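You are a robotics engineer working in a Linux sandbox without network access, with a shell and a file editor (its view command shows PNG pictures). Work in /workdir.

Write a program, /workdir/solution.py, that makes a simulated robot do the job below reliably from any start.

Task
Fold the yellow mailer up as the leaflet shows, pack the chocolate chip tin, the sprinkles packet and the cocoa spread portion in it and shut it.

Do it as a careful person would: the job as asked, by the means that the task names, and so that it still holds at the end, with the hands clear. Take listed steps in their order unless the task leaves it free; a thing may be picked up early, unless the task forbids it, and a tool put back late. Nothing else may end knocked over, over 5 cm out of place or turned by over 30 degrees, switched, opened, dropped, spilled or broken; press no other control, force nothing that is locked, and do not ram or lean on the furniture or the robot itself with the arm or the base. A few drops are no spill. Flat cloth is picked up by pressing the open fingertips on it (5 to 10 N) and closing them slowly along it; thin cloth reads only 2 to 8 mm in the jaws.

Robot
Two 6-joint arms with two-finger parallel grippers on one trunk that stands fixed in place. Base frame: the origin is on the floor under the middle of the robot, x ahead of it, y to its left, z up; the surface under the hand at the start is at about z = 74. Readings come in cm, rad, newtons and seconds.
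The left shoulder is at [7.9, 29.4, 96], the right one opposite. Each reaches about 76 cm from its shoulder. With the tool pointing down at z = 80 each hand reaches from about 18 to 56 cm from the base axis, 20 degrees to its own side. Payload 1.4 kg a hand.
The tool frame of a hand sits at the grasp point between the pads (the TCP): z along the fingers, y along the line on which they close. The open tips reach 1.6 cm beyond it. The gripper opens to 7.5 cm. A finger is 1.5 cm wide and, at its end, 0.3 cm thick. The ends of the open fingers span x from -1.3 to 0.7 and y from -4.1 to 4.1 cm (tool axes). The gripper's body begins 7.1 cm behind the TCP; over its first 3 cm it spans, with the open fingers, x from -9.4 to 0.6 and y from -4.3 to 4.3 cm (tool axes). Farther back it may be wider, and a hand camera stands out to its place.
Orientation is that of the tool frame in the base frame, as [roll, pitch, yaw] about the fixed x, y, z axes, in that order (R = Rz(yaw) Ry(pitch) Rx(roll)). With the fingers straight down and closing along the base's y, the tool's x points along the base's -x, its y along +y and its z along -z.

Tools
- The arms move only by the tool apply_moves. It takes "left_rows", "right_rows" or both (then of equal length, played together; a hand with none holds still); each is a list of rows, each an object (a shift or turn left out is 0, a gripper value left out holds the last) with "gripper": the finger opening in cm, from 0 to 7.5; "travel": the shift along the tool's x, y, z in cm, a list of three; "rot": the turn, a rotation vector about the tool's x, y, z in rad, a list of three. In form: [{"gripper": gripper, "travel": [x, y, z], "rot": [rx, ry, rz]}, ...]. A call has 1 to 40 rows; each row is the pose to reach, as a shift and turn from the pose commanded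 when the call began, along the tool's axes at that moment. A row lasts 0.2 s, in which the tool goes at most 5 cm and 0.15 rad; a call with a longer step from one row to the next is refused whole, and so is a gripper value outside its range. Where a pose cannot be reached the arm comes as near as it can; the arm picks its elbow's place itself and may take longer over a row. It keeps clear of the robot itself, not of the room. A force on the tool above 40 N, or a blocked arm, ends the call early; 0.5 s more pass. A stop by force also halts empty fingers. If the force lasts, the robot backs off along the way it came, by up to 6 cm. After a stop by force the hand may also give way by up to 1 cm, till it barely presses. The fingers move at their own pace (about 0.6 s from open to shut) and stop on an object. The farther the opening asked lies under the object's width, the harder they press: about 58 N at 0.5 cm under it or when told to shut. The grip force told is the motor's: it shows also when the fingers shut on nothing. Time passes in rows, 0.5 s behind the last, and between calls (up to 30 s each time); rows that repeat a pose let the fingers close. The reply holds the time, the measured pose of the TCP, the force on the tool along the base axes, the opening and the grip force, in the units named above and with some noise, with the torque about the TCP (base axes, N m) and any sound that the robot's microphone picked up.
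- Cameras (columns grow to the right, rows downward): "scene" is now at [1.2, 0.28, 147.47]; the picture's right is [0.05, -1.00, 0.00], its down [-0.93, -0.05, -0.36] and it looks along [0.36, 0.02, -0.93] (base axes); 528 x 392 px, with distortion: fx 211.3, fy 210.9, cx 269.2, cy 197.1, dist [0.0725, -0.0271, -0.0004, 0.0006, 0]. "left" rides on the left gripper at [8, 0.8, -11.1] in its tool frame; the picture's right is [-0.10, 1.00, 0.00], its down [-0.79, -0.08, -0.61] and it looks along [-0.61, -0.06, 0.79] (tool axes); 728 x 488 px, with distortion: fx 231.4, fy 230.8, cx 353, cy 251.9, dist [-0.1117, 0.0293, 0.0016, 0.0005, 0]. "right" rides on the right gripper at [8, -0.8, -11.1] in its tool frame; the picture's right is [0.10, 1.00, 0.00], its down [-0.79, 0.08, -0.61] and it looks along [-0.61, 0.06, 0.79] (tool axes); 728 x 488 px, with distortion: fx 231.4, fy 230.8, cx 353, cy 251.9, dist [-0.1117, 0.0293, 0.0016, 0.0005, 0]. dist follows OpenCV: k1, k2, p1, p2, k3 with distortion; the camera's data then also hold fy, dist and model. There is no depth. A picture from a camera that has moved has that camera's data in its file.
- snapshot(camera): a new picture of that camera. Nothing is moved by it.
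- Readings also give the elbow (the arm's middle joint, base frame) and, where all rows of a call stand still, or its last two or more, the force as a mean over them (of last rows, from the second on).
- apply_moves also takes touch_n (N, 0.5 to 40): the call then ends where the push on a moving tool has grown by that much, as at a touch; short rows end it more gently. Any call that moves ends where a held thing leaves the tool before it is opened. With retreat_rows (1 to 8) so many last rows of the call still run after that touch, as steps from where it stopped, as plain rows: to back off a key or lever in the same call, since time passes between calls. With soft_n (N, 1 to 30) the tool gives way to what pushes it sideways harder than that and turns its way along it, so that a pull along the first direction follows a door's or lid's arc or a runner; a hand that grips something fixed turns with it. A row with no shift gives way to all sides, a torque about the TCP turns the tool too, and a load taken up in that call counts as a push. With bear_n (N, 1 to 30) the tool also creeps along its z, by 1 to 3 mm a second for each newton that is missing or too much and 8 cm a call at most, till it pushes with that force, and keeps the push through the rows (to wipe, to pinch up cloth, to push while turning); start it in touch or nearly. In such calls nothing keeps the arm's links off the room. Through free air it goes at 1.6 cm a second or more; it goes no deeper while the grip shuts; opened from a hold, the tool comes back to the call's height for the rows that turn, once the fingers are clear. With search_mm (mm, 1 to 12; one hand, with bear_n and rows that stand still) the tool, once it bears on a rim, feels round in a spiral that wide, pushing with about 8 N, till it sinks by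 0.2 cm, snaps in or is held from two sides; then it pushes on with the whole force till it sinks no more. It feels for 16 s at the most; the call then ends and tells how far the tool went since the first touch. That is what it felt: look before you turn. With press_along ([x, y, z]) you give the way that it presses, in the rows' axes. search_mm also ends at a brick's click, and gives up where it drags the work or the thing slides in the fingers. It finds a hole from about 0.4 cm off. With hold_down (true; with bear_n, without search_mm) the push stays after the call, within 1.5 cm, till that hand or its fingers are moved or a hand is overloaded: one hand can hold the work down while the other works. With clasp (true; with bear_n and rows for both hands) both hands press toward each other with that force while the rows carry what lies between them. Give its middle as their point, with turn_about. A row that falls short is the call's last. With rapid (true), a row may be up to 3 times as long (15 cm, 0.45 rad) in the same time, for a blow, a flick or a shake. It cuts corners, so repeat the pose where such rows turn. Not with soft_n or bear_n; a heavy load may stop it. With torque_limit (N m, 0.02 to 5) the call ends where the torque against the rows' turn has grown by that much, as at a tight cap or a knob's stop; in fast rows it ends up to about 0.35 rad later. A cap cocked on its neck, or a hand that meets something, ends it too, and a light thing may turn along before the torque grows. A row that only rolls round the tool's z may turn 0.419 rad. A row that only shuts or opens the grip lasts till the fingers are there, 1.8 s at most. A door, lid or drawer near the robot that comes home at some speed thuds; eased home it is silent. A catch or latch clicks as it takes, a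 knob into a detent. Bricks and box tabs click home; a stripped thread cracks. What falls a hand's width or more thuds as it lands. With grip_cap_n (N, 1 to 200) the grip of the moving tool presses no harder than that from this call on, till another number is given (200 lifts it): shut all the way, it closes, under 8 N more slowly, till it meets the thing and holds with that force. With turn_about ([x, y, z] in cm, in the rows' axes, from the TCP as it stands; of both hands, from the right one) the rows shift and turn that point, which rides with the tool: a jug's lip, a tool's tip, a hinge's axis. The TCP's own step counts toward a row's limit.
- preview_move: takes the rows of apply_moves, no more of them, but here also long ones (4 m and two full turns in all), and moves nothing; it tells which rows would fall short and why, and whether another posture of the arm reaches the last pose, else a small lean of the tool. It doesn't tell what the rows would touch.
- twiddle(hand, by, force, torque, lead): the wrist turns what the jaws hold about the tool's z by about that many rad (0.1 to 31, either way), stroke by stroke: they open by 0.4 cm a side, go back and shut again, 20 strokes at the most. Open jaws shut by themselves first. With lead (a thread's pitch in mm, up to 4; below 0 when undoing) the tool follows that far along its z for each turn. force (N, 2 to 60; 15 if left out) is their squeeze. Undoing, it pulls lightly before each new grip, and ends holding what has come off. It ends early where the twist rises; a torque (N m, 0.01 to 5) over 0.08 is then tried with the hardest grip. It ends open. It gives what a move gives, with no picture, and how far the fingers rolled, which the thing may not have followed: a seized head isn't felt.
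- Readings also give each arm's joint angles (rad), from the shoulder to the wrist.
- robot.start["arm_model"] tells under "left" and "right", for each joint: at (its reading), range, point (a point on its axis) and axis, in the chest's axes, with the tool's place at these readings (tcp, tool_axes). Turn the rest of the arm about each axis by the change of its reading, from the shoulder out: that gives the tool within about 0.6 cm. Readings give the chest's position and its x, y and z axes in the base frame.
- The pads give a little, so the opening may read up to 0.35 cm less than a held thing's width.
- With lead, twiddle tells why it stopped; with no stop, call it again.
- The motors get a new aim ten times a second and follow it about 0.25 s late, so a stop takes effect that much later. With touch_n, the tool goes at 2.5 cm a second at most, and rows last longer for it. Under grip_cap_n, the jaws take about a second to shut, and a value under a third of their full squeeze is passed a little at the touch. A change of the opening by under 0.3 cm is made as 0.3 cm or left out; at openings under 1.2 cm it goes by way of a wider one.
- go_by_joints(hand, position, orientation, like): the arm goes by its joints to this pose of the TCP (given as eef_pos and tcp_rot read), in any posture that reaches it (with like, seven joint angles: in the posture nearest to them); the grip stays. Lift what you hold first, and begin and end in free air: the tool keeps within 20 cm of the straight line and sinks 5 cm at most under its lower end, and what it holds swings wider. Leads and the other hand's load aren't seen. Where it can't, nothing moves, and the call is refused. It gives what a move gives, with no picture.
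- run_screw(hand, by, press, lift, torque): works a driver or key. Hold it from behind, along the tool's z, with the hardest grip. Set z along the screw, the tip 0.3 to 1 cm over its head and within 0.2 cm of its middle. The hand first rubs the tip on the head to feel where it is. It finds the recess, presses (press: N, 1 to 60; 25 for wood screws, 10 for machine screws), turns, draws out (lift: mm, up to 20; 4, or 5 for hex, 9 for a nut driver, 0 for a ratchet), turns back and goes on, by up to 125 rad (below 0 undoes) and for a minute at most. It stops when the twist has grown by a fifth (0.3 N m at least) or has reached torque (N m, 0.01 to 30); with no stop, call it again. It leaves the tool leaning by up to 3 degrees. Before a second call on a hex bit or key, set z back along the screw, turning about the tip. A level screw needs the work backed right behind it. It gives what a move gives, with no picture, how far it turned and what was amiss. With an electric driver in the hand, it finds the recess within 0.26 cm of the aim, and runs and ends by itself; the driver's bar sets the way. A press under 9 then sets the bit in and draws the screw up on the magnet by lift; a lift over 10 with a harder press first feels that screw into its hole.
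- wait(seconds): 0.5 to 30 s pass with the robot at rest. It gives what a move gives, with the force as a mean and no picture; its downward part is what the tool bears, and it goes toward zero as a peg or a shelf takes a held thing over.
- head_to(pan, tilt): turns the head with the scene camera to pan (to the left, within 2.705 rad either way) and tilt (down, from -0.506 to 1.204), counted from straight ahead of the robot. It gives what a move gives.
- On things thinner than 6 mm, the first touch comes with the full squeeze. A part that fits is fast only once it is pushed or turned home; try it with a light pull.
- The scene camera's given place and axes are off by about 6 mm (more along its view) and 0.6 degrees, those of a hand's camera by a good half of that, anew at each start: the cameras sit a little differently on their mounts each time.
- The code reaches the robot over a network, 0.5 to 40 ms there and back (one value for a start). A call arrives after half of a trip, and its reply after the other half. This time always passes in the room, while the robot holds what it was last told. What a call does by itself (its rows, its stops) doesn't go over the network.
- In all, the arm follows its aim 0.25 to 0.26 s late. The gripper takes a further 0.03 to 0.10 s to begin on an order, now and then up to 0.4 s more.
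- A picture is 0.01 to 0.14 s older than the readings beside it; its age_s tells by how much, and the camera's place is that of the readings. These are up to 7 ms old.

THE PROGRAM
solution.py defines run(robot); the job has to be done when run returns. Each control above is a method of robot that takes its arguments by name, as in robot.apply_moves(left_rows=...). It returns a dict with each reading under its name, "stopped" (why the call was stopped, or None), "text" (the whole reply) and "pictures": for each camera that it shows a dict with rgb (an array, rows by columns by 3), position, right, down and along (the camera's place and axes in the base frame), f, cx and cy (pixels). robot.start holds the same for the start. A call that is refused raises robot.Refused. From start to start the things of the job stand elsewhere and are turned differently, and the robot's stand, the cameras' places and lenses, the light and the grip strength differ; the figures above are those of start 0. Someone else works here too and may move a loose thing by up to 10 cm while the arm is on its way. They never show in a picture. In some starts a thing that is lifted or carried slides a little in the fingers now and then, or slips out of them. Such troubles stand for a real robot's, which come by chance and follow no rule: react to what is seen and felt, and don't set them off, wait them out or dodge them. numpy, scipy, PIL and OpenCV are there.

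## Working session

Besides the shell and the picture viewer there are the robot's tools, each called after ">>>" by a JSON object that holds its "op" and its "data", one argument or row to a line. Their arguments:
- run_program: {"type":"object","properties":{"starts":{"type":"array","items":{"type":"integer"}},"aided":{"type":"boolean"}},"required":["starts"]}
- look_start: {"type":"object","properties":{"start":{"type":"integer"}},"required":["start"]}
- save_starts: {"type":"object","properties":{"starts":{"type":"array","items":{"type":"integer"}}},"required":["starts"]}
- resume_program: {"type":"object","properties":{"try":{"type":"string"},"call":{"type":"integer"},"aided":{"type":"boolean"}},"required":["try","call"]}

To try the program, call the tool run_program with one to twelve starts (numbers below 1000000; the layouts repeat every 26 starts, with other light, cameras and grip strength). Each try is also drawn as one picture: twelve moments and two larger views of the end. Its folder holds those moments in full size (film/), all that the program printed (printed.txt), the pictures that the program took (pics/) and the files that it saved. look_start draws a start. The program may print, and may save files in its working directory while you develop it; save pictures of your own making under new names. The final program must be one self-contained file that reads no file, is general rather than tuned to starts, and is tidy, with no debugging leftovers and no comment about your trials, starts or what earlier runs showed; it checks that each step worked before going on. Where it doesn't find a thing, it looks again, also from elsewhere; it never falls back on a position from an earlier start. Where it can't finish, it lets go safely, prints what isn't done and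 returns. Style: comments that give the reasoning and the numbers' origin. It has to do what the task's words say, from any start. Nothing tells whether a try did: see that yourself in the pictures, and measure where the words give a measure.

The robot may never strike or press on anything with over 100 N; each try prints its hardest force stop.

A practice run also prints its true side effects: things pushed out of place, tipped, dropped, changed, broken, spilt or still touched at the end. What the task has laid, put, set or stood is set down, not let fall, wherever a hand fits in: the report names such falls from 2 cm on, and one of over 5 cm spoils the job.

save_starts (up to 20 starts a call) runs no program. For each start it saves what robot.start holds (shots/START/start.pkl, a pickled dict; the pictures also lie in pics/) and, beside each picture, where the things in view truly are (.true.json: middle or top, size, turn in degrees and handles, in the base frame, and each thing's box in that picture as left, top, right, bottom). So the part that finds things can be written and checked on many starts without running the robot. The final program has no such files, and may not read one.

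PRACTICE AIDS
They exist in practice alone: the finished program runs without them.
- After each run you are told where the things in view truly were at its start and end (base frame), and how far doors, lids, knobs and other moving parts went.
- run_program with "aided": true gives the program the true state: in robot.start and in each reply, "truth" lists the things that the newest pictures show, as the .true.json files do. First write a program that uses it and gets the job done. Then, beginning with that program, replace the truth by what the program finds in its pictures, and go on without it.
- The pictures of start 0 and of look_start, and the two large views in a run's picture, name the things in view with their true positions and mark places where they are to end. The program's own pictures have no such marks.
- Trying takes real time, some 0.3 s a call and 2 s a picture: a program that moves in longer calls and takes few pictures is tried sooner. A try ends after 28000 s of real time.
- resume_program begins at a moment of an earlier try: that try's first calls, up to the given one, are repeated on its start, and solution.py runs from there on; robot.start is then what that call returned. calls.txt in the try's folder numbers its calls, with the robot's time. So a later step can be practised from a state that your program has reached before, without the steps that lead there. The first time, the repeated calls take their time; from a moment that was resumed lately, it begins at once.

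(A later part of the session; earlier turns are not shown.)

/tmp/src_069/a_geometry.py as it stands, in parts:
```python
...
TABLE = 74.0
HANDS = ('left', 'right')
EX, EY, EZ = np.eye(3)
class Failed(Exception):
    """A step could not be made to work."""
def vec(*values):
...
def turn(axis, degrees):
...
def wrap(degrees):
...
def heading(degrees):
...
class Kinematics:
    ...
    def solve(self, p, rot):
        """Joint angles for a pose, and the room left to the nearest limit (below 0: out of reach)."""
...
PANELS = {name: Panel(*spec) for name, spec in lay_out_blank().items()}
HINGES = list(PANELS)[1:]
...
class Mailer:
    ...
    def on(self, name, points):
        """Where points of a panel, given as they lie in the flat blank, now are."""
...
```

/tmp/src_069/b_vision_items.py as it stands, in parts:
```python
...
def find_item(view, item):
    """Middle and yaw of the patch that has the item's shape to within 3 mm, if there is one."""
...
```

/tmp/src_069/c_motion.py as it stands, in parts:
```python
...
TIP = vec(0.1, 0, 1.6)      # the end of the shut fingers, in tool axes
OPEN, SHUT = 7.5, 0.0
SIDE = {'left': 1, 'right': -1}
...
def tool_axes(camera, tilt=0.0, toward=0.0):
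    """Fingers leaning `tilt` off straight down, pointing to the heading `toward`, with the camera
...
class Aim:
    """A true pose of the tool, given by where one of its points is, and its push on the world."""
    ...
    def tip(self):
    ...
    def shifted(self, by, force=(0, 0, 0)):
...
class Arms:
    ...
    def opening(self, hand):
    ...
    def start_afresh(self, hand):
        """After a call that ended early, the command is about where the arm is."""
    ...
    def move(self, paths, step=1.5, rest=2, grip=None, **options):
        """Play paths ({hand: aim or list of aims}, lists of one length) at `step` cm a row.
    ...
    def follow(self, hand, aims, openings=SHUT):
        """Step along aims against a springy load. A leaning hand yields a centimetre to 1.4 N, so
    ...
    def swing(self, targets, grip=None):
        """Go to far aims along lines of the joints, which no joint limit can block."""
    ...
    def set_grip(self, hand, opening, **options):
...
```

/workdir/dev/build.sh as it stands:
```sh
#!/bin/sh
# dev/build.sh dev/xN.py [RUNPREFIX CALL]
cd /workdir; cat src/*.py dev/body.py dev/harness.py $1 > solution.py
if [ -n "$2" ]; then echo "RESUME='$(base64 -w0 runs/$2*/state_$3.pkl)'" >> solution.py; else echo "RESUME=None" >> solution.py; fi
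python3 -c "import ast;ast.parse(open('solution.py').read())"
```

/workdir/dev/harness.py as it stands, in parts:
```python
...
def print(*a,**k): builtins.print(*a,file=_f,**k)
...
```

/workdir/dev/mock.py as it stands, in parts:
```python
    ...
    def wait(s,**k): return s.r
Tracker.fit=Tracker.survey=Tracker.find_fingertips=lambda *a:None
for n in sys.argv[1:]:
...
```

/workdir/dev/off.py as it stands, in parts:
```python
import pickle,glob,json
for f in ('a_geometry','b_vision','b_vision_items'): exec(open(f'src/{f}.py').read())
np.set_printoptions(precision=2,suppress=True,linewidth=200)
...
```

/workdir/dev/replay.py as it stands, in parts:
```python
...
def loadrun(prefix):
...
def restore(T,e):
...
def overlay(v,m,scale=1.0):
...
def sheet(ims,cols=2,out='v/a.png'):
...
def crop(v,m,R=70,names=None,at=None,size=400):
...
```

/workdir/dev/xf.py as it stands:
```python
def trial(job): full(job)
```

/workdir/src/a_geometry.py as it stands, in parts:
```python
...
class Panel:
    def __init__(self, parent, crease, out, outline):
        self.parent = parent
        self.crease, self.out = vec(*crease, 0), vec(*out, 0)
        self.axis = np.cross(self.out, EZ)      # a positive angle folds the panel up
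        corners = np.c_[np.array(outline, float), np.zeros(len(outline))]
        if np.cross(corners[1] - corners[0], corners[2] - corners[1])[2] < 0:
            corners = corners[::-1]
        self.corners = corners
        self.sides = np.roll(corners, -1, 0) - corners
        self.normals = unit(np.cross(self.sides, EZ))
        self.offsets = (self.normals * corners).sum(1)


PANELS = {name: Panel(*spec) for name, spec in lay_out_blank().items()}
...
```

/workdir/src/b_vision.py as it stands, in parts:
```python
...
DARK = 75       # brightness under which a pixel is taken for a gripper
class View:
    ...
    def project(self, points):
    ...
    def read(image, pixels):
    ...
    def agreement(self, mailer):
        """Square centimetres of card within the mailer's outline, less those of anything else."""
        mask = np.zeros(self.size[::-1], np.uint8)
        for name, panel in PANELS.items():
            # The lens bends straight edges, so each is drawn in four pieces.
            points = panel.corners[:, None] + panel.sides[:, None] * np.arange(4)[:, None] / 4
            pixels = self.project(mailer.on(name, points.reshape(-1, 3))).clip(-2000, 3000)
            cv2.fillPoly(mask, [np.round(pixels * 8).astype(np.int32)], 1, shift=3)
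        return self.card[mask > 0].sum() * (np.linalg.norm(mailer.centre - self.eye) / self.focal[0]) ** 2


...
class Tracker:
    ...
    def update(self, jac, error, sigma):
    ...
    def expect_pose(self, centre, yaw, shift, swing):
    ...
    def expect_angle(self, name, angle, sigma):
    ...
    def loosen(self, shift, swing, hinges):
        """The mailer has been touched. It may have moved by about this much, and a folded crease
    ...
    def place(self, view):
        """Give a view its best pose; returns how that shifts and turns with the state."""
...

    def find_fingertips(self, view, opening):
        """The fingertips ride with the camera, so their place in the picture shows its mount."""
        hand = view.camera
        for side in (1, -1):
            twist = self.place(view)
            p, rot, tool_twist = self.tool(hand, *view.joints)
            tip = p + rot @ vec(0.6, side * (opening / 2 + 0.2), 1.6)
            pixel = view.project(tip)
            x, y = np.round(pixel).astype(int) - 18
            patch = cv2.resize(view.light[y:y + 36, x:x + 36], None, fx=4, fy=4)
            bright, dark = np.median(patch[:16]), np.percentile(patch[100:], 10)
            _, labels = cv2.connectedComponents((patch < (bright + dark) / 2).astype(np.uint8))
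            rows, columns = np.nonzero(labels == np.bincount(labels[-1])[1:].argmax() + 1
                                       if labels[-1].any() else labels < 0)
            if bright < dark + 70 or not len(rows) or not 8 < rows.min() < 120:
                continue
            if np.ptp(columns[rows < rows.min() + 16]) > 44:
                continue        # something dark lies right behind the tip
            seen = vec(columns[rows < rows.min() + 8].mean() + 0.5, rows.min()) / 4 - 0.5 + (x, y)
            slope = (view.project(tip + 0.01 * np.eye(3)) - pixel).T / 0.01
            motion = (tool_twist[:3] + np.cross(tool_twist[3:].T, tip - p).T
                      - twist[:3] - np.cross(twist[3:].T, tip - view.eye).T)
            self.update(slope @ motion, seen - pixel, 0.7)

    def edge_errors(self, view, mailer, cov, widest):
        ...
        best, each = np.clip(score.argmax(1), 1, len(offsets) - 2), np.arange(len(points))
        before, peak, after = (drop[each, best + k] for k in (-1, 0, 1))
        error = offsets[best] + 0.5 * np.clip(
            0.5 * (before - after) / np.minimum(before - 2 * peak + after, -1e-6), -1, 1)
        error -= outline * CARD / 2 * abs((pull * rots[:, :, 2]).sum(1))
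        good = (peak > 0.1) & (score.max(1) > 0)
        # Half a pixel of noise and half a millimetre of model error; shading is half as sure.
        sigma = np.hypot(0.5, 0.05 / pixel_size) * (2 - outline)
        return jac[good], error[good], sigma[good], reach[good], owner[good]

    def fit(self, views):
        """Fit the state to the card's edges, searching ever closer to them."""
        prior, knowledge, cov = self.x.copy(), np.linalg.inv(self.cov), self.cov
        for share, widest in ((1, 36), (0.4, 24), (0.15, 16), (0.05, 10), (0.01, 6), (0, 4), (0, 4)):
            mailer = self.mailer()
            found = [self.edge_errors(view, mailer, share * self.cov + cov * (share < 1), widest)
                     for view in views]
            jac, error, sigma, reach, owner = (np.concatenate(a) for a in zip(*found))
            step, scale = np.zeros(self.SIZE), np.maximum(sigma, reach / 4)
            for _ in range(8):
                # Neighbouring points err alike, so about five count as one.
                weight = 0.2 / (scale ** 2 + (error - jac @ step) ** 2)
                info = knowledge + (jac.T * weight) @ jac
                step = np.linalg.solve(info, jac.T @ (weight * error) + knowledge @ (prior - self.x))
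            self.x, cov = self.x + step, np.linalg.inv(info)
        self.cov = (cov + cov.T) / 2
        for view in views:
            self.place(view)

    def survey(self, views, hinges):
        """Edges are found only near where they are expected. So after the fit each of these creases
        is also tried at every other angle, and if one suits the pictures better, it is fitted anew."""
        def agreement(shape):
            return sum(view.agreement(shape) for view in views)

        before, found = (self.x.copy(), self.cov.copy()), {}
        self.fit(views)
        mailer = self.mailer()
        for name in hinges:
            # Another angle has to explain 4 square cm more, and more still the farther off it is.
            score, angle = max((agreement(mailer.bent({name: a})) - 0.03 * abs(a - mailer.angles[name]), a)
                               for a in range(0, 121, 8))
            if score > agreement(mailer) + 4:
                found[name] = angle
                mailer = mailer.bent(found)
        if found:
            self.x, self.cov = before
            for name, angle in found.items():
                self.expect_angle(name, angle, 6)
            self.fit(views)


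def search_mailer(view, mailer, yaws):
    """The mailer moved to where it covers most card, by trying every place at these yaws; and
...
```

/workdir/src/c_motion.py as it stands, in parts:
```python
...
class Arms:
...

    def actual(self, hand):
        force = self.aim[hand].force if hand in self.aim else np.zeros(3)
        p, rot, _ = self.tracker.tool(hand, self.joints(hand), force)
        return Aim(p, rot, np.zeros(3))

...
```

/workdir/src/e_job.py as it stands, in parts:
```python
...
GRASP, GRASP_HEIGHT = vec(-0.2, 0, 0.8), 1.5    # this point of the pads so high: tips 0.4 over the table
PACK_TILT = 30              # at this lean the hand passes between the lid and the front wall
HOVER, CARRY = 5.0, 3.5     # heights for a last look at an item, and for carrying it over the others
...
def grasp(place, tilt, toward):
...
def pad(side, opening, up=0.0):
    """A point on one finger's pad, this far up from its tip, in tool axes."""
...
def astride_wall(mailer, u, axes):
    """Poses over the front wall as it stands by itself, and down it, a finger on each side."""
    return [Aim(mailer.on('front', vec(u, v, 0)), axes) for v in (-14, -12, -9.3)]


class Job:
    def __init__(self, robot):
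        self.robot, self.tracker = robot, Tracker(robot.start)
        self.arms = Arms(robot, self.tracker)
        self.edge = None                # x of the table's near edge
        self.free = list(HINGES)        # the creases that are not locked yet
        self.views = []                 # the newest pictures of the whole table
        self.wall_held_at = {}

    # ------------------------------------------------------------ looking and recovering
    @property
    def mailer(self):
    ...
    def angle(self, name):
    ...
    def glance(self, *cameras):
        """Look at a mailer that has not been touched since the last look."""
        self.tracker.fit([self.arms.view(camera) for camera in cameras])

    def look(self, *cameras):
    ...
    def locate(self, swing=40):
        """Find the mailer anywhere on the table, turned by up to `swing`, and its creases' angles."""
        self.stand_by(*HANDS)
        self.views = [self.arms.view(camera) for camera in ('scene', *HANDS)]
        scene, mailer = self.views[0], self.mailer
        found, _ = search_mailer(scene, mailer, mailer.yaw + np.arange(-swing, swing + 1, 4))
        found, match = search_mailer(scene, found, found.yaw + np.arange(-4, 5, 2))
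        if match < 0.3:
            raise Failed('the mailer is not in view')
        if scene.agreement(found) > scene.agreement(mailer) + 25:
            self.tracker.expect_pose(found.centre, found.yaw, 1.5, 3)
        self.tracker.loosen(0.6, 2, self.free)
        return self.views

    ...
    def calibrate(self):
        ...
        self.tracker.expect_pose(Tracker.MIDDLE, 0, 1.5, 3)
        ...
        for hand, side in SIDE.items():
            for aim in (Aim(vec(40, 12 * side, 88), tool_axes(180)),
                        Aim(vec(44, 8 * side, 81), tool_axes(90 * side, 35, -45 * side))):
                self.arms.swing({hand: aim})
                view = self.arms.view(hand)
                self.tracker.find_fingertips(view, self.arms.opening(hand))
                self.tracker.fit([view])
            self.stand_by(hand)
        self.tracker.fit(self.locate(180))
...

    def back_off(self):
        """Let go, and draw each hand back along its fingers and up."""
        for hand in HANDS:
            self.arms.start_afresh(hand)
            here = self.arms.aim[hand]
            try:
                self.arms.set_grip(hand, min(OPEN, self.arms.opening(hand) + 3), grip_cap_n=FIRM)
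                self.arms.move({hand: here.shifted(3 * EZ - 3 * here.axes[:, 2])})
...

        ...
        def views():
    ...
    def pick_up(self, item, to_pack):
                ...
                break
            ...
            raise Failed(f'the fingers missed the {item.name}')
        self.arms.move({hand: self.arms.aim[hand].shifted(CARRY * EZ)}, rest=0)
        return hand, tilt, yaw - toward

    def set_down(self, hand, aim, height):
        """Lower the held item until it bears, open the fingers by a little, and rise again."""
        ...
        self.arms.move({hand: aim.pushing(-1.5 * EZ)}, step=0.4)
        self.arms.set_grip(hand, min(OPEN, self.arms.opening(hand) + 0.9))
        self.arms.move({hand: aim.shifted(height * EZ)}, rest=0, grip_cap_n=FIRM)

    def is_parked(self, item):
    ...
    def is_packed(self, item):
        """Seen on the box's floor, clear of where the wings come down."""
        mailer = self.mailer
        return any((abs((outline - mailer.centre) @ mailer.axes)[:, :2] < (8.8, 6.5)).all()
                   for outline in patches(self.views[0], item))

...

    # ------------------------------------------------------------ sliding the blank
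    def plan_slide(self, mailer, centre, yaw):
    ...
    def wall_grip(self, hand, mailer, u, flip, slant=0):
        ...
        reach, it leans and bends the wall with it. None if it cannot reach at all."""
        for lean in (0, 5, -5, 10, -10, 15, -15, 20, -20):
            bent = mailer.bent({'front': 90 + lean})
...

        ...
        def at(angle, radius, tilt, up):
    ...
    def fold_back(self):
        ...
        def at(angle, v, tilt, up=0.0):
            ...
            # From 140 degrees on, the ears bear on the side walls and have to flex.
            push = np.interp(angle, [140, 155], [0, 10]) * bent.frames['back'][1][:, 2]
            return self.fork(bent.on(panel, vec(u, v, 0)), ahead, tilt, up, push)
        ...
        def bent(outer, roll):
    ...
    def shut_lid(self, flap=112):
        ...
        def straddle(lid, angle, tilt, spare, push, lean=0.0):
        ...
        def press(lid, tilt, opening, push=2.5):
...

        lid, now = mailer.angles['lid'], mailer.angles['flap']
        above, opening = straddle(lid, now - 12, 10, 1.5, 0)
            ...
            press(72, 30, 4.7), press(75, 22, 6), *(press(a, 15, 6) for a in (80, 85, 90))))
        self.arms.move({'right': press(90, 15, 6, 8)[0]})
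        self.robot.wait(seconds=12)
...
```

View /workdir/runs/070_start9/film.png

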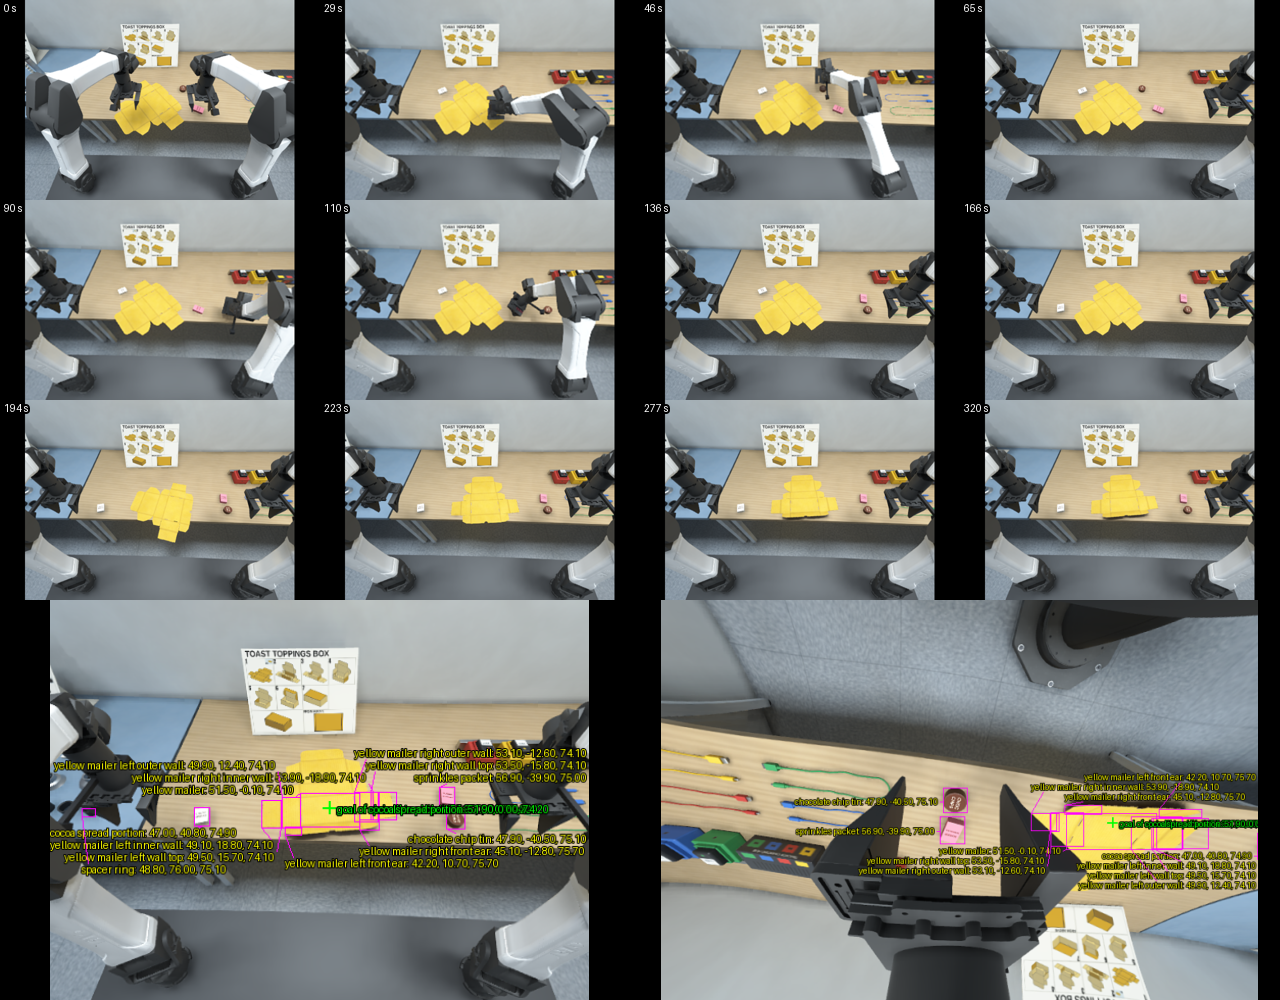

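```bash
cd /workdir && cat > /tmp/r6.py <<'E'
exec(open('dev/replay.py').read())
T,log=loadrun('070_start9'); ims=[]
for i,e in enumerate(log):
    if 19<e['n']<100 and e['camera']!='left':
        v=restore(T,e); out=[]
        for it in ITEMS[:2]:
            f=find_item(v,it); out.append(None if not f else (f[0][:2]-e['items'][it.name]['centre'][:2]).round(1))
        print(i,e['n'],e['camera'],*out)
for i in (11,45,46,51):
    e=log[i]; v=restore(T,e); T.x=log[i+1]['x'].copy(); T.place(v); m=T.mailer().bent(e['ang'])
    p,R,w=e['hands']['right']; print(i,'tips',[((p+R@pad(s,w)-m.centre)@m.axes) for s in(1,-1)], 'holder',(e['hands']['left'][0]+e['hands']['left'][1]@TIP-m.centre)@m.axes)
    ims.append(overlay(v,m,.9))
for h in HANDS: print(h,{k:(T.x[s]*([57.3]*6 if k=='joints' else [1,1,1,57.3,57.3,57.3])).round(1) for k,s in T.parts[h].items()})
sheet(ims,2)
E
python3 /tmp/r6.py
```

```text
10 20 scene [-0.4  0.5] [-0.   0.4]
12 22 right None [-0.7  0.7]
13 24 right [ 2.5 -1.1] None
14 26 right None None
15 38 scene [-0.5  0.5] [-0.1  0.4]
17 40 right None None
18 42 right None None
19 61 scene [-0.1  0.6] [-0.1  0.4]
21 63 right [-0.5  0.6] [-1.   0.7]
22 65 right None [-0.3  1.5]
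23 84 scene [-0.1  0.6] [-0.1  0.5]
25 86 right [-0.3  0.7] [-0.4  0.7]
11 tips [array([-44.57, -19.97,  22.21]), array([-49.32, -25.75,  22.24])] holder [ 6.29 42.18 22.11]
45 tips [array([  5.17, -11.76,   5.19]), array([ 5.2 , -4.6 ,  7.37])] holder [-2.72  2.48  0.25]
46 tips [array([  5.74, -12.66,  -1.42]), array([ 5.77, -5.53,  0.9 ])] holder [-2.71  2.35  0.24]
51 tips [array([  5.2 , -10.85,   2.3 ]), array([ 5.28, -3.77,  4.75])] holder [-2.29  2.26  0.33]
left {'joints': array([-0.4, -0.6,  1.6,  2.8, -0.7, -0.9]), 'foot': array([ 1.4, -0.2, -0.1,  0. , -0.5, -0.2]), 'mount': array([ 0.2,  0.1,  0.1, -0.1,  0.1,  0.1]), 'local': array([ 0. , -0.1,  0. , -0.1, -0.1, -0. ])}
right {'joints': array([-0.4, -0.7,  0.6,  2.5,  1.2, -1.2]), 'foot': array([ 0.5,  0.2,  0.8,  0.1, -0.5, -0. ]), 'mount': array([-1.5,  0.2,  1.2,  0.9, -0.2, -2.6]), 'local': array([ 0. ,  0. ,  0.1, -0.1, -0.1,  0. ])}
```

View /workdir/v/a.png

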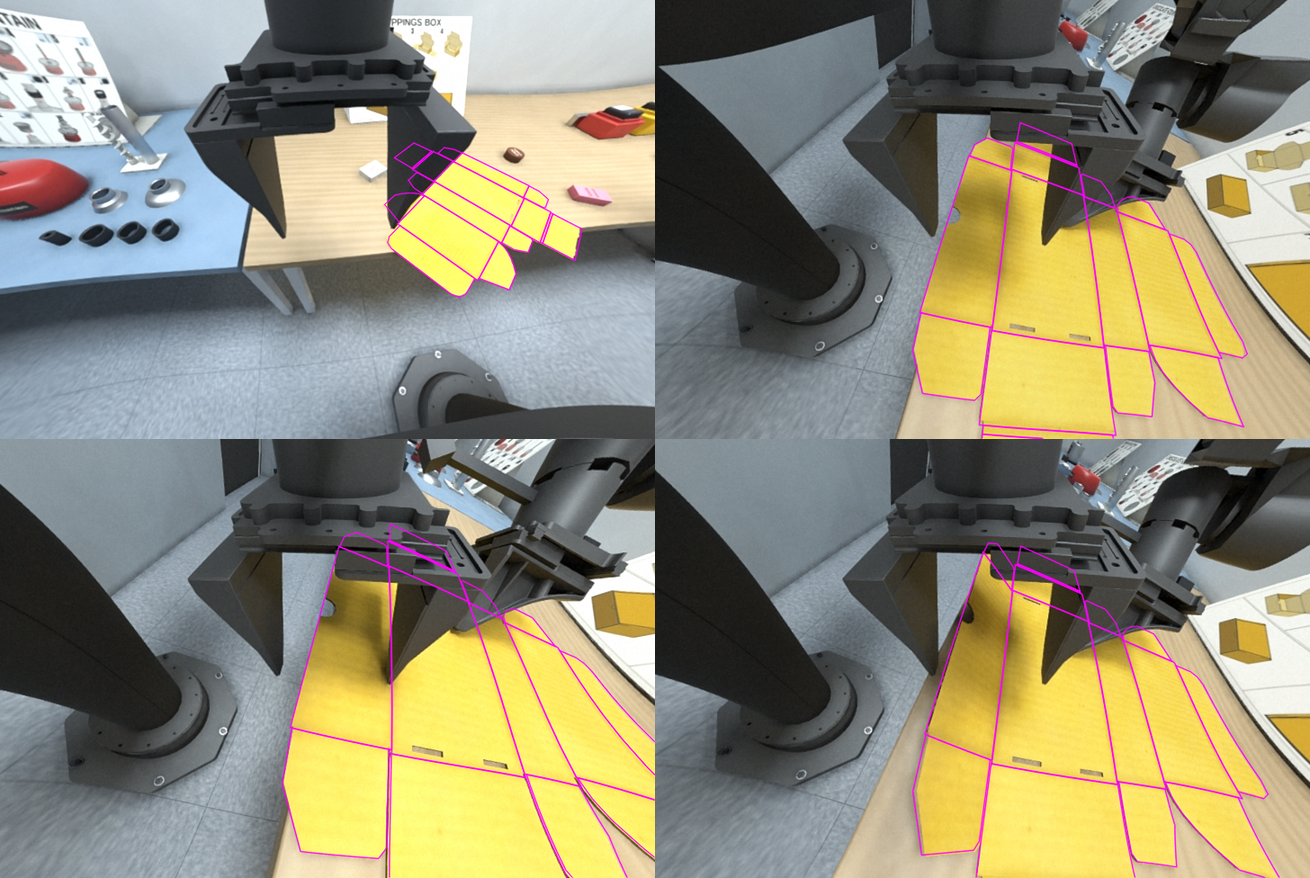

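```bash
cd /workdir && cat > /tmp/r7.py <<'E'
exec(open('dev/replay.py').read())
ims=[]
for run in ('070_start9','070_start4','070_start14'):
    T,log=loadrun(run)
    for i in (3,4,5,6):
        e=log[i]; v=restore(T,e); h=e['camera']; got=[]
        up=T.update; T.update=lambda j,er,s:(got.append(er.round(1)),up(j,er,s))
        T.find_fingertips(v,e['hands'][h][2]); del T.update
        print(run,h,got,T.x[T.parts[h]['mount']].round(2),'later',log[i+1]['x'][T.parts[h]['mount']][:3].round(2),'end',log[-1]['x'][T.parts[h]['mount']][:3].round(2))
        if run.endswith('9'): ims.append(Image.fromarray(v.rgb[180:290,250:470]).resize((660,330),Image.BICUBIC))
sheet(ims,2)
E
python3 /tmp/r7.py
```

```text
070_start9 left [array([-2. ,  3.6]), array([0.1, 0.9])] [ 0.2   0.12  0.09 -0.    0.    0.  ] later [0.17 0.12 0.09] end [0.19 0.12 0.1 ]
070_start9 left [array([-0. ,  0.1]), array([-0.1, -0. ])] [ 0.17  0.12  0.09 -0.    0.    0.  ] later [0.18 0.13 0.1 ] end [0.19 0.12 0.1 ]
070_start9 right [array([ 6.1, -4.9]), array([-17.2, -16.4])] [-1.71  0.34  1.36  0.02 -0.   -0.03] later [-1.67  0.33  1.28] end [-1.48  0.16  1.21]
070_start9 right [array([-0.1,  6.2])] [-1.49  0.29  1.38  0.02 -0.01 -0.04] later [-1.44  0.17  1.28] end [-1.48  0.16  1.21]
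070_start4 left [array([ 2.4, -1.3]), array([ 2.5, -0.8])] [ 0.06 -0.2  -0.26  0.   -0.   -0.  ] later [ 0.04 -0.2  -0.26] end [ 0.07 -0.09 -0.25]
070_start4 left [array([-0. ,  0.2]), array([ 0., -0.])] [ 0.04 -0.2  -0.26  0.    0.   -0.  ] later [ 0.08 -0.13 -0.25] end [ 0.07 -0.09 -0.25]
070_start4 right [array([-6.7,  2.9])] [ 0.23  0.34  0.01 -0.    0.   -0.  ] later [ 0.27  0.33 -0.05] end [ 0.38  0.23 -0.31]
070_start4 right [array([-0.1,  0.3]), array([ 2.3, -0.4])] [ 0.38  0.26 -0.24 -0.    0.   -0.  ] later [ 0.37  0.26 -0.27] end [ 0.38  0.23 -0.31]
070_start14 left [array([0.2, 0.3]), array([-5.6,  0.3])] [-0.3   0.12  0.52 -0.    0.   -0.  ] later [-0.29  0.12  0.55] end [-0.34  0.07  0.56]
070_start14 left [array([ 0.3, -0.2]), array([-0.3, -0. ])] [-0.31  0.12  0.57 -0.   -0.   -0.  ] later [-0.33  0.08  0.55] end [-0.34  0.07  0.56]
070_start14 right [array([-2.2,  1.5])] [ 0.1   0.11  0.02 -0.    0.   -0.  ] later [ 0.11  0.09 -0.04] end [ 0.33  0.   -0.27]
070_start14 right [array([0. , 0.3]), array([ 2.8, -0.1])] [ 0.26  0.   -0.29  0.    0.   -0.  ] later [ 0.3  -0.03 -0.29] end [ 0.33  0.   -0.27]
```

View /workdir/v/a.png

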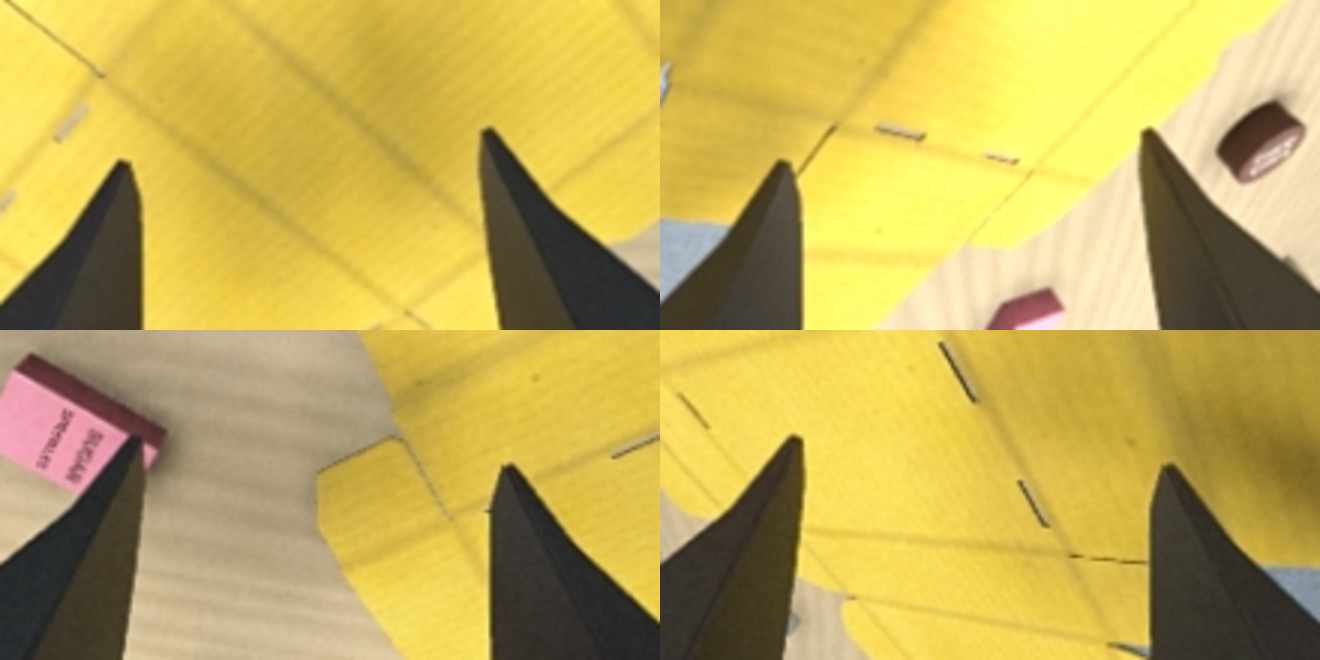

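```bash
cd /workdir && cat src/b_vision_items.py && cat > /tmp/r8.py <<'E'
exec(open('dev/replay.py').read())
ims=[]
for run in ('070_start9','070_start4','070_start14'):
    T,log=loadrun(run)
    for i,e in enumerate(log):
        h=e['camera']
        if h=='scene': continue
        for it in ITEMS:
            t=e['items'].get(it.name)
            if t and np.linalg.norm(e['hands'][h][0]-t['centre'])<9 and e['n']>22 and e['hands'][h][2]>7 and abs(t['centre'][1])>12:
                v=restore(T,e); f=find_item(v,it); off=T.mailer().centre[:2]-e['pose'][0][:2]
                print(run,e['n'],it.name[:5],None if not f else ((f[0][:2]-t['centre'][:2]-off).round(1),round(wrap(2*(f[1]-t['yaw']))/2)))
                if not f or np.linalg.norm(f[0][:2]-t['centre'][:2]-off)>1.5: ims.append(crop(v,T.mailer(),110,[],np.array(t['centre']),300))
sheet(ims,4)
E
python3 /tmp/r8.py
```

```text
# ---------------------------------------------------------------- the things to pack
class Item:
    """Its place in the box's row, its size, and the bounds of its colour (see against_wood)."""

    def __init__(self, name, slot, width, length, height, low, high):
        self.name, self.slot, self.width, self.length, self.height = name, slot, width, length, height
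        self.low, self.high, self.round = low, high, width == length
        self.radius = width / 2 if self.round else 0.9      # corners look this round in a picture
        self.core = np.array([(a * (width / 2 - self.radius), b * (length / 2 - self.radius), 0)
                              for a in (-1, 1) for b in (-1, 1)])


ITEMS = (Item('chocolate chip tin', 0, 5.0, 5.0, 2.2, (0.06, -0.35, -2.5), (0.45, 0.15, -0.25)),
         Item('sprinkles packet', 1, 4.0, 6.5, 2.0, (0.02, 0.16, -1.5), (0.65, 0.5, 0.3)),
         Item('cocoa spread portion', -1, 4.2, 5.6, 1.8, (-0.19, 0.08, -0.6), (0.02, 0.3, 0.8)))


def against_wood(view):
    """Each pixel's redness, blueness and brightness (logarithms of red / green, blue / green and
    green), less those of the wooden top. That takes out the light and the camera's colour cast."""
    red, green, blue = np.log(view.smooth + 8).transpose(2, 0, 1)
    colour = np.dstack([red - green, blue - green, green])
    wooden = (view.yellow > 0.07) & (view.yellow < 0.42) & (view.light > DARK)
    top, seen = view.from_above(np.dstack([colour, wooden]), np.arange(40, 70), np.arange(-48, 45))
    wood = top[seen & (top[..., 3] > 0.9), :3]
    if not len(wood):
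        raise Failed('the table is not in view')
    return colour - np.median(wood, 0)


def fit_outline(item, points, eye):
    """Misfit, middle and yaw of the item whose top and foot, seen from the eye, fill this outline."""
    ways = np.array([heading(a) for a in range(0, 360, 10)])
    extent = (points @ ways.T).max(0) - item.radius + 0.1
    # The third unknown lets a blurred outline lie a little outside or inside all round.
    design, middle, fits = ways + EZ, points.mean(0), []
    shrink = item.height / (eye[2] - TABLE)
    for yaw in range(0, 1 if item.round else 180):
        top = middle + item.core @ turn(EZ, yaw).T
        error = extent - (np.r_[top, top + shrink * (eye - top)] @ ways.T).max(0)
        step = np.linalg.lstsq(design, error, rcond=None)[0]
        fits.append((np.hypot((error - design @ step).std(), 0.5 * step[2]), vec(*(middle + step)[:2], TABLE), yaw))
    return min(fits, key=lambda fit: fit[0])


def patches(view, item):
    """Outlines, at the height of its top, of the item's colour where it lies on wood or card."""
    cell, top = 0.15, TABLE + item.height
    xs, ys = np.arange(22, 82, cell), np.arange(-65, 65, cell)
    colour, seen = view.from_above(against_wood(view), xs, ys, top)
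    ground = (abs(colour[..., 0]) < 0.25) & (colour[..., 1] < 0.07) & (colour[..., 2] > -1.6)
    mask = (seen & ((colour > item.low) & (colour < item.high)).all(2)).astype(np.uint8)
    # Closing fills the print on the item; opening removes the coloured fringes of other things.
    for operation, size in ((cv2.MORPH_CLOSE, 9), (cv2.MORPH_OPEN, 7)):
        mask = cv2.morphologyEx(mask, operation, cv2.getStructuringElement(cv2.MORPH_ELLIPSE, (size, size)))
    for contour in cv2.findContours(mask, cv2.RETR_EXTERNAL, cv2.CHAIN_APPROX_NONE)[0]:
        hull = cv2.convexHull(contour)[:, 0]
        around = contour[:, 0] + 1.2 / cell * unit(contour[:, 0] - hull.mean(0))
        if 8 < cv2.contourArea(hull) * cell ** 2 < 60 and view.read(1.0 * ground, around).mean() > 0.45:
            yield np.c_[xs[hull[:, 1]], ys[hull[:, 0]], [top] * len(hull)]


def find_item(view, item):
    """Middle and yaw of the patch that has the item's shape to within 3 mm, if there is one."""
    fits = [fit_outline(item, outline, view.eye) for outline in patches(view, item)]
    best = min(fits, key=lambda fit: fit[0], default=(1,))
    return best[1:] if best[0] < 0.3 else None
070_start9 24 choco (array([ 3.3, -1.2]), -2)
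070_start9 26 choco None
070_start9 42 choco None
070_start9 65 sprin (array([0.5, 1.5]), 0)
070_start9 88 cocoa (array([ 0.9, -0.4]), 0)
070_start4 24 choco (array([-0. ,  0.3]), -38)
070_start4 42 sprin (array([-0.3,  0.4]), 0)
070_start4 59 cocoa (array([ 0.3, -0.7]), 0)
070_start4 278 choco (array([0.1, 0.3]), -24)
070_start4 296 sprin (array([-0.2,  0.2]), 0)
070_start4 319 cocoa (array([0.1, 0.1]), -1)
070_start4 321 cocoa (array([0.4, 0. ]), 0)
070_start14 24 choco (array([0. , 0.6]), 16)
070_start14 42 sprin (array([0.4, 0.5]), 0)
070_start14 60 cocoa (array([ 0.3, -0.2]), 1)
```

View /workdir/v/a.png

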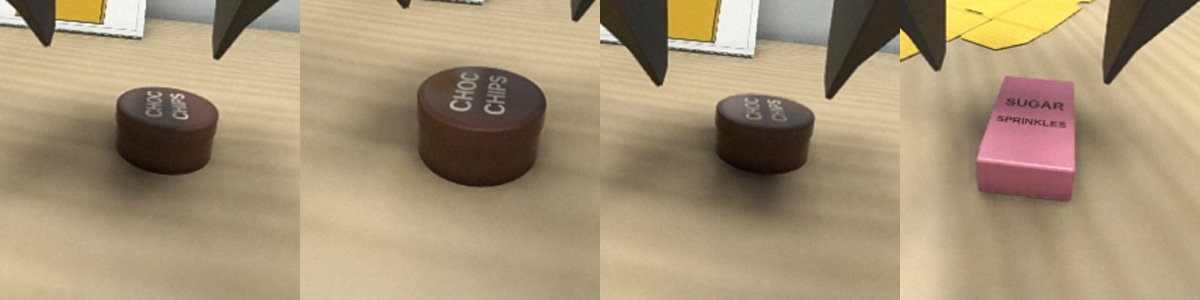

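```bash
cd /workdir && cat > dev/ed.py <<'E'
class F:
    def __init__(s,p): s.p='src/'+p+'.py'; s.s=open(s.p).read()
    def rep(s,a,b):
        assert s.s.count(a)==1,(s.s.count(a),a); s.s=s.s.replace(a,b); s.save()
    def cut(s,a,b,new=''):
        i=s.s.index(a); j=s.s.index(b,i); s.s=s.s[:i]+new+s.s[j:]; s.save()
    def save(s): open(s.p,'w').write(s.s)
J,V,M,I,G=map(F,('e_job','b_vision','c_motion','b_vision_items','a_geometry'))
E
python3 - <<'E'
exec(open('dev/ed.py').read())
V.cut("    def find_fingertips(","            twist = self.place(view)\n            p, rot, tool_twist",'''    def find_fingertips(self, views, opening):
        """The fingertips ride with the camera, so their place in the picture shows its mount.
        Only they are dark in all of its pictures."""
        view, light = views[-1], np.max([view.light for view in views], 0)
        hand = view.camera
        for side in (1, -1):
''')
V.rep("cv2.resize(view.light[y:y + 36","cv2.resize(light[y:y + 36")
V.rep("""            self.update(slope @ motion, seen - pixel, 0.7)
""","""            jac, error = slope @ motion, seen - pixel
            if error @ np.linalg.solve(jac @ self.cov @ jac.T + np.eye(2), error) < 4 ** 2:
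                self.update(jac, error, 0.5)
""")
V.rep("""        return self.card[mask > 0].sum() * (np.linalg.norm(mailer.centre - self.eye) / self.focal[0]) ** 2
""","""        square = np.linalg.svd([mailer.centre - self.eye])[2][1:]       # a square cm that faces the eye
        return self.card[mask > 0].sum() / abs(np.linalg.det(
            self.project(mailer.centre + square) - self.project(mailer.centre)))
""")
V.rep("""            # Another angle has to explain 4 square cm more, and more still the farther off it is.
""","""            # Another angle has to explain a quarter of the panel, and more the farther off it is.
""")
V.rep("if score > agreement(mailer) + 4:","if score > agreement(mailer) + max(PANELS[name].area / 4, 6):")
G.rep("""        self.offsets = (self.normals * corners).sum(1)
""","""        self.offsets = (self.normals * corners).sum(1)
        self.area = np.cross(corners, self.sides)[:, 2].sum() / 2
""")
V.rep("""        return jac[good], error[good], sigma[good], reach[good], owner[good]
""","""        in_the_open = outline & (light[:, light.shape[1] // 2 + 6] > DARK)
        return jac[good], error[good], sigma[good], reach[good], good[in_the_open]
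""")
V.rep('''        """Fit the state to the card's edges, searching ever closer to them."""''','''        """Fit the state to the card's edges, searching ever closer to them. Returns the share of
        the outline that was found."""''')
V.rep("jac, error, sigma, reach, owner = (np.concatenate","jac, error, sigma, reach, seen = (np.concatenate")
V.rep("""        for view in views:
            self.place(view)

    def survey""","""        for view in views:
            self.place(view)
        return seen.sum() / max(len(seen), 1)

    def survey""")
J.rep("""            for aim in (Aim(vec(40, 12 * side, 88), tool_axes(180)),
                        Aim(vec(44, 8 * side, 81), tool_axes(90 * side, 35, -45 * side))):
                self.arms.swing({hand: aim})
                view = self.arms.view(hand)
                self.tracker.find_fingertips(view, self.arms.opening(hand))
                self.tracker.fit([view])
""","""            views = [view for view in self.views if view.camera == hand]
            for aim in (Aim(vec(40, 12 * side, 88), tool_axes(180)),
                        Aim(vec(44, 8 * side, 81), tool_axes(90 * side, 35, -45 * side))):
                self.arms.swing({hand: aim})
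                views.append(self.arms.view(hand))
                self.tracker.fit(views[-1:])
            self.tracker.find_fingertips(views, self.arms.opening(hand))
""")
J.rep("np.interp(angle, [140, 155], [0, 10])","np.interp(angle, [140, 155], [0, 3])")
J.rep("""        found, _ = search_mailer(scene, mailer, mailer.yaw + np.arange(-swing, swing + 1, 4))
        found, match = search_mailer(scene, found, found.yaw + np.arange(-4, 5, 2))
        if match < 0.3:
            raise Failed('the mailer is not in view')
        if scene.agreement(found) > scene.agreement(mailer) + 25:
            self.tracker.expect_pose(found.centre, found.yaw, 1.5, 3)
""","""        lids = [self.angle('lid')] + [0, 30, 90] * (self.angle('flap') > 30)
        found = max((search_mailer(scene, mailer.bent({'lid': lid}), mailer.yaw + np.arange(-swing, swing + 1, 4))[0]
                     for lid in lids), key=scene.agreement)
        found, match = search_mailer(scene, found, found.yaw + np.arange(-4, 5, 2))
        if match < 0:
            raise Failed('the mailer is not in view')
        if scene.agreement(found) > scene.agreement(mailer) + 25:
            self.tracker.expect_pose(found.centre, found.yaw, 1.5, 3)
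            if len(lids) > 1:
                self.tracker.expect_angle('lid', found.angles['lid'], 15)
""")
J.rep("""    return [Aim(mailer.on('front', vec(u, v, 0)), axes) for v in (-14, -12, -9.3)]
""","""    top = mailer.on('front', vec(u, -11, 0))
    return [Aim(point, axes) for point in (top + 3 * EZ, top + EZ, mailer.on('front', vec(u, -9.3, 0)))]
""")
J.rep("for lean in (0, 5, -5, 10, -10, 15, -15, 20, -20):","for lean in (0, 5, -5, 10, -10, 15, -15, 20, -20, 30):")
E
cat > /tmp/r9.py <<'E'
exec(open('dev/replay.py').read())
rng=np.random.default_rng(1)
T,log=loadrun('070_start4')
print([(e['n'],e['items']['cocoa spread portion']['centre']) for e in log if 312<e['n']<323])
for i,e in enumerate(log):
    if e['camera']!='scene' and e['n']>100 and abs(e['hands'][e['camera']][0][1])<35 and e['n']<420:
        out=[]
        for d in (0,2,5,9):
            v=restore(T,e); T.x[:2]+=d*heading(rng.uniform(0,360))[:2]; T.loosen(.4,1.5,HINGES); s=T.fit([v])
            out.append(f"{s:.2f}/{np.linalg.norm(T.x[:2]-e['pose'][0][:2]):.1f}")
        print(e['n'],*out,end=' | ')
E
python3 /tmp/r9.py
```

```text
[(313, [45.5, 41.3, 74.9]), (314, [45.5, 41.3, 74.9]), (315, [45.5, 41.3, 74.9]), (317, [37.8, 39.3, 74.9]), (319, [37.8, 39.3, 74.9]), (321, [37.8, 39.3, 74.9])]
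108 0.98/0.7 0.97/0.7 0.06/4.9 0.03/9.0 | 118 0.96/0.3 0.55/2.4 0.08/4.7 0.13/8.9 | 122 0.99/0.7 0.99/0.6 0.09/4.8 0.49/9.2 | 131 0.97/0.1 0.97/0.3 0.59/2.1 0.17/9.3 | 136 0.96/0.1 0.96/0.2 0.27/4.5 0.16/8.6 | 142 0.95/0.3 0.49/1.4 0.13/4.8 0.12/9.2 | 153 0.73/0.4 0.57/1.6 0.05/4.9 0.24/8.6 | 164 0.47/0.6 0.48/0.3 0.15/5.3 0.22/8.9 | 168 0.75/0.4 0.77/1.5 0.02/5.5 0.00/8.8 | 175 0.89/0.6 0.89/0.8 0.10/5.3 0.00/8.5 | 182 0.94/0.8 0.94/0.8 0.23/4.0 0.24/8.7 | 189 0.93/0.3 0.93/0.4 0.39/3.6 0.37/8.9 | 194 0.86/0.2 0.87/0.3 0.14/5.0 0.23/8.6 | 203 0.98/0.4 0.98/0.3 0.52/3.7 0.19/8.2 | 210 0.97/0.3 0.97/0.3 0.31/3.6 0.26/8.3 | 215 0.97/0.2 0.97/0.2 0.00/5.1 0.16/9.2 | 229 0.91/0.3 0.91/0.4 0.40/3.6 0.14/9.6 | 231 0.93/0.3 0.94/0.3 0.18/4.5 0.05/8.7 | 238 0.80/0.3 0.81/0.3 0.44/4.2 0.05/8.0 | 255 1.00/0.8 0.99/0.7 0.17/5.1 0.06/8.7 | 262 0.80/0.5 0.81/0.5 0.35/4.9 0.00/8.8 | 341 0.93/0.4 0.94/0.3 0.65/2.6 0.16/8.3 | 366 0.93/0.7 0.91/0.3 0.18/4.6 0.01/9.5 | 372 0.87/0.5 0.88/0.4 0.37/4.3 0.00/9.2 | 397 0.90/0.4 0.89/0.5 0.31/3.4 0.12/8.9 | 403 0.96/0.6 0.96/0.7 0.35/3.6 0.01/9.5 | 
```

```bash
cd /workdir && python3 - <<'E'
exec(open('dev/ed.py').read())
J.rep("""        self.tracker.fit([self.arms.view(camera) for camera in cameras])
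""","""        if self.tracker.fit([self.arms.view(camera) for camera in cameras]) < 0.45:
            raise Failed('the mailer is not where it was')
""")
J.cut("        mailer = self.mailer\n        ahead = mailer.yaw + 90\n        aim = Aim(mailer.at(5.3","    # ------------------------------------------------------------ sliding",'''
        def slot():
            ahead = self.mailer.yaw + 90
            return Aim(self.mailer.at(5.3 * item.slot, 0.2, GRASP_HEIGHT + 0.2 * abs(item.slot)),
                       turn(heading(ahead), -8 * item.slot) @ tool_axes(ahead + 180, PACK_TILT, ahead), GRASP)

        beside = grasp(self.mailer.at(-19 * SIDE[hand], -2), PACK_TILT, self.mailer.yaw + 90)
        self.arms.swing({hand: beside.shifted(CARRY * EZ)})
        self.look(hand, 'scene')
        self.arms.move({hand: [beside.shifted(7.5 * EZ), slot().shifted(7.5 * EZ)]}, step=2)
        self.set_down(hand, slot(), 8)

''')
J.cut("        lid, now = mailer.angles['lid'], mailer.angles['flap']","        self.arms.move({'right': press(90",'''        def squeeze(give, angle, tilt, spare, push, lean):
            more = max(lid - give, 0)       # a lid that has been shut before stays half way
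            return straddle(give + more, angle, tilt + more, spare, push, lean + 0.5 * more)

        lid, now = mailer.angles['lid'], mailer.angles['flap']
        above, opening = straddle(lid, now - 12, lid + 10, 1.5, 0)
        self.arms.swing({'right': above.shifted(2 * mailer.frames['lid'][1][:, 1])}, grip={'right': opening})
        self.arms.follow('right', *zip(
            (above, opening), straddle(lid, now, lid + 10, 1.5, 0),
            *(squeeze(*step) for step in ((3, 65, 5, 1.5, 0.8, 0), (5, 75, 0, 1.5, 1.4, 8), (6, 85, -5, 1.3, 1.8, 12),
                                          (7, 95, -10, 1.2, 2, 15), (9, 103, -15, 1, 2.2, 15),
                                          (12, flap - 3, -18, 0.8, 2.4, 12)) if step[1] > now),
            *(straddle(a, flap, a - 32, 0.3, np.interp(a, [25, 50], [2.6, 1.6])) for a in range(14, 71, 4) if a > lid),
            press(72, 30, 4.7), press(75, 22, 6), *(press(a, 15, 6) for a in (80, 85, 90))))
''')
J.rep('''        """Let go, and draw each hand back along its fingers and up."""
        for hand in HANDS:
            self.arms.start_afresh(hand)
            here = self.arms.aim[hand]
            try:
''','''        """Set down what is carried, let go, and draw each hand back along its fingers and up."""
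        for hand in HANDS:
            self.arms.start_afresh(hand)
            here = self.arms.aim[hand]
            try:
                if self.arms.holds(hand) and self.arms.opening(hand) > 3 and here.tip[2] < TABLE + CARRY + 1.5:
                    self.set_down(hand, here.shifted((TABLE + 0.8 - here.tip[2]) * EZ), CARRY)
''')
M.rep("""    def actual(self, hand):""","""    def holds(self, hand):
        return self.reply[hand + '_grasp_force'] > 3

    def actual(self, hand):""")
E
python3 dev/mock.py 4 9 16 2>&1 | tail; sed -i 's/^Tracker.fit=Tracker.survey=Tracker.find_fingertips=lambda \*a:None/Tracker.fit=Tracker.survey=Tracker.find_fingertips=lambda *a:1/' dev/mock.py; python3 dev/mock.py 4 9 16 2>&1 | tail -4; sh dev/build.sh dev/xf.py
```

```text
  File "/workdir/dev/mock.py", line 36, in <module>
    if not done(): act()
                   ~~~^^
  File "src/e_job.py", line 88, in calibrate
    self.tracker.fit(self.locate(180)[:1])
                     ~~~~~~~~~~~^^^^^
  File "src/e_job.py", line 69, in locate
    lids = [self.angle('lid')] + [0, 30, 90] * (self.angle('flap') > 30)
                                 ~~~~~~~~~~~~^~~~~~~~~~~~~~~~~~~~~~~~~~~
TypeError: can't multiply sequence by non-int of type 'numpy.bool'
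  File "src/e_job.py", line 69, in locate
    lids = [self.angle('lid')] + [0, 30, 90] * (self.angle('flap') > 30)
                                 ~~~~~~~~~~~~^~~~~~~~~~~~~~~~~~~~~~~~~~~
TypeError: can't multiply sequence by non-int of type 'numpy.bool'
```

```bash
cd /workdir && python3 - <<'E'
exec(open('dev/ed.py').read())
J.rep("[self.angle('lid')] + [0, 30, 90] * (self.angle('flap') > 30)","[self.angle('lid')] + ([0, 30, 90] if self.angle('flap') > 30 else [])")
J.rep("if self.arms.holds(hand) and self.arms.opening(hand) > 3 and here.tip[2] < TABLE + CARRY + 1.5:","if self.carrier == hand and self.arms.opening(hand) > 3:")
M.rep("""    def holds(self, hand):
        return self.reply[hand + '_grasp_force'] > 3

""","")
J.rep("""        self.wall_held_at = {}
""","""        self.wall_held_at = {}
        self.carrier = None             # the hand that holds an item
""")
J.rep("""        self.arms.move({hand: self.arms.aim[hand].shifted(CARRY * EZ)}, rest=0)
""","""        self.carrier = hand
        self.arms.move({hand: self.arms.aim[hand].shifted(CARRY * EZ)}, rest=0)
""")
J.rep("""        self.arms.set_grip(hand, min(OPEN, self.arms.opening(hand) + 0.9))
""","""        self.arms.set_grip(hand, min(OPEN, self.arms.opening(hand) + 0.9))
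        self.carrier = None
""")
J.rep("""                self.arms.start_afresh(hand)

    def achieve""","""                self.arms.start_afresh(hand)
        self.carrier = None

    def achieve""")
E
python3 dev/mock.py 4 9 16 2>&1 | tail -4; sh dev/build.sh dev/xf.py
```

```text
4 25 290 choc:30/-2/5.0 >50,-41 spri:30/-60/4.0 >46,-41 coco:30/-52/4.2 >42,41 s choc:30/5/5.0 >42,0 spri:30/-15/4.0 >42,-5 coco:30/15/4.2 >42,5
9 40 300 choc:45/2/5.0 >46,-41 spri:30/64/4.0 >46,-41 coco:45/-58/4.2 >46,41 s s s s choc:30/5/5.0 >45,0 spri:30/-15/4.0 >45,-5 coco:30/15/4.2 >45,5
16 24 277 choc:30/-1/5.0 >38,-41 spri:30/27/4.0 >38,-41 s s s s s choc:30/5/5.0 >42,0 spri:30/-15/4.0 >42,-5
```

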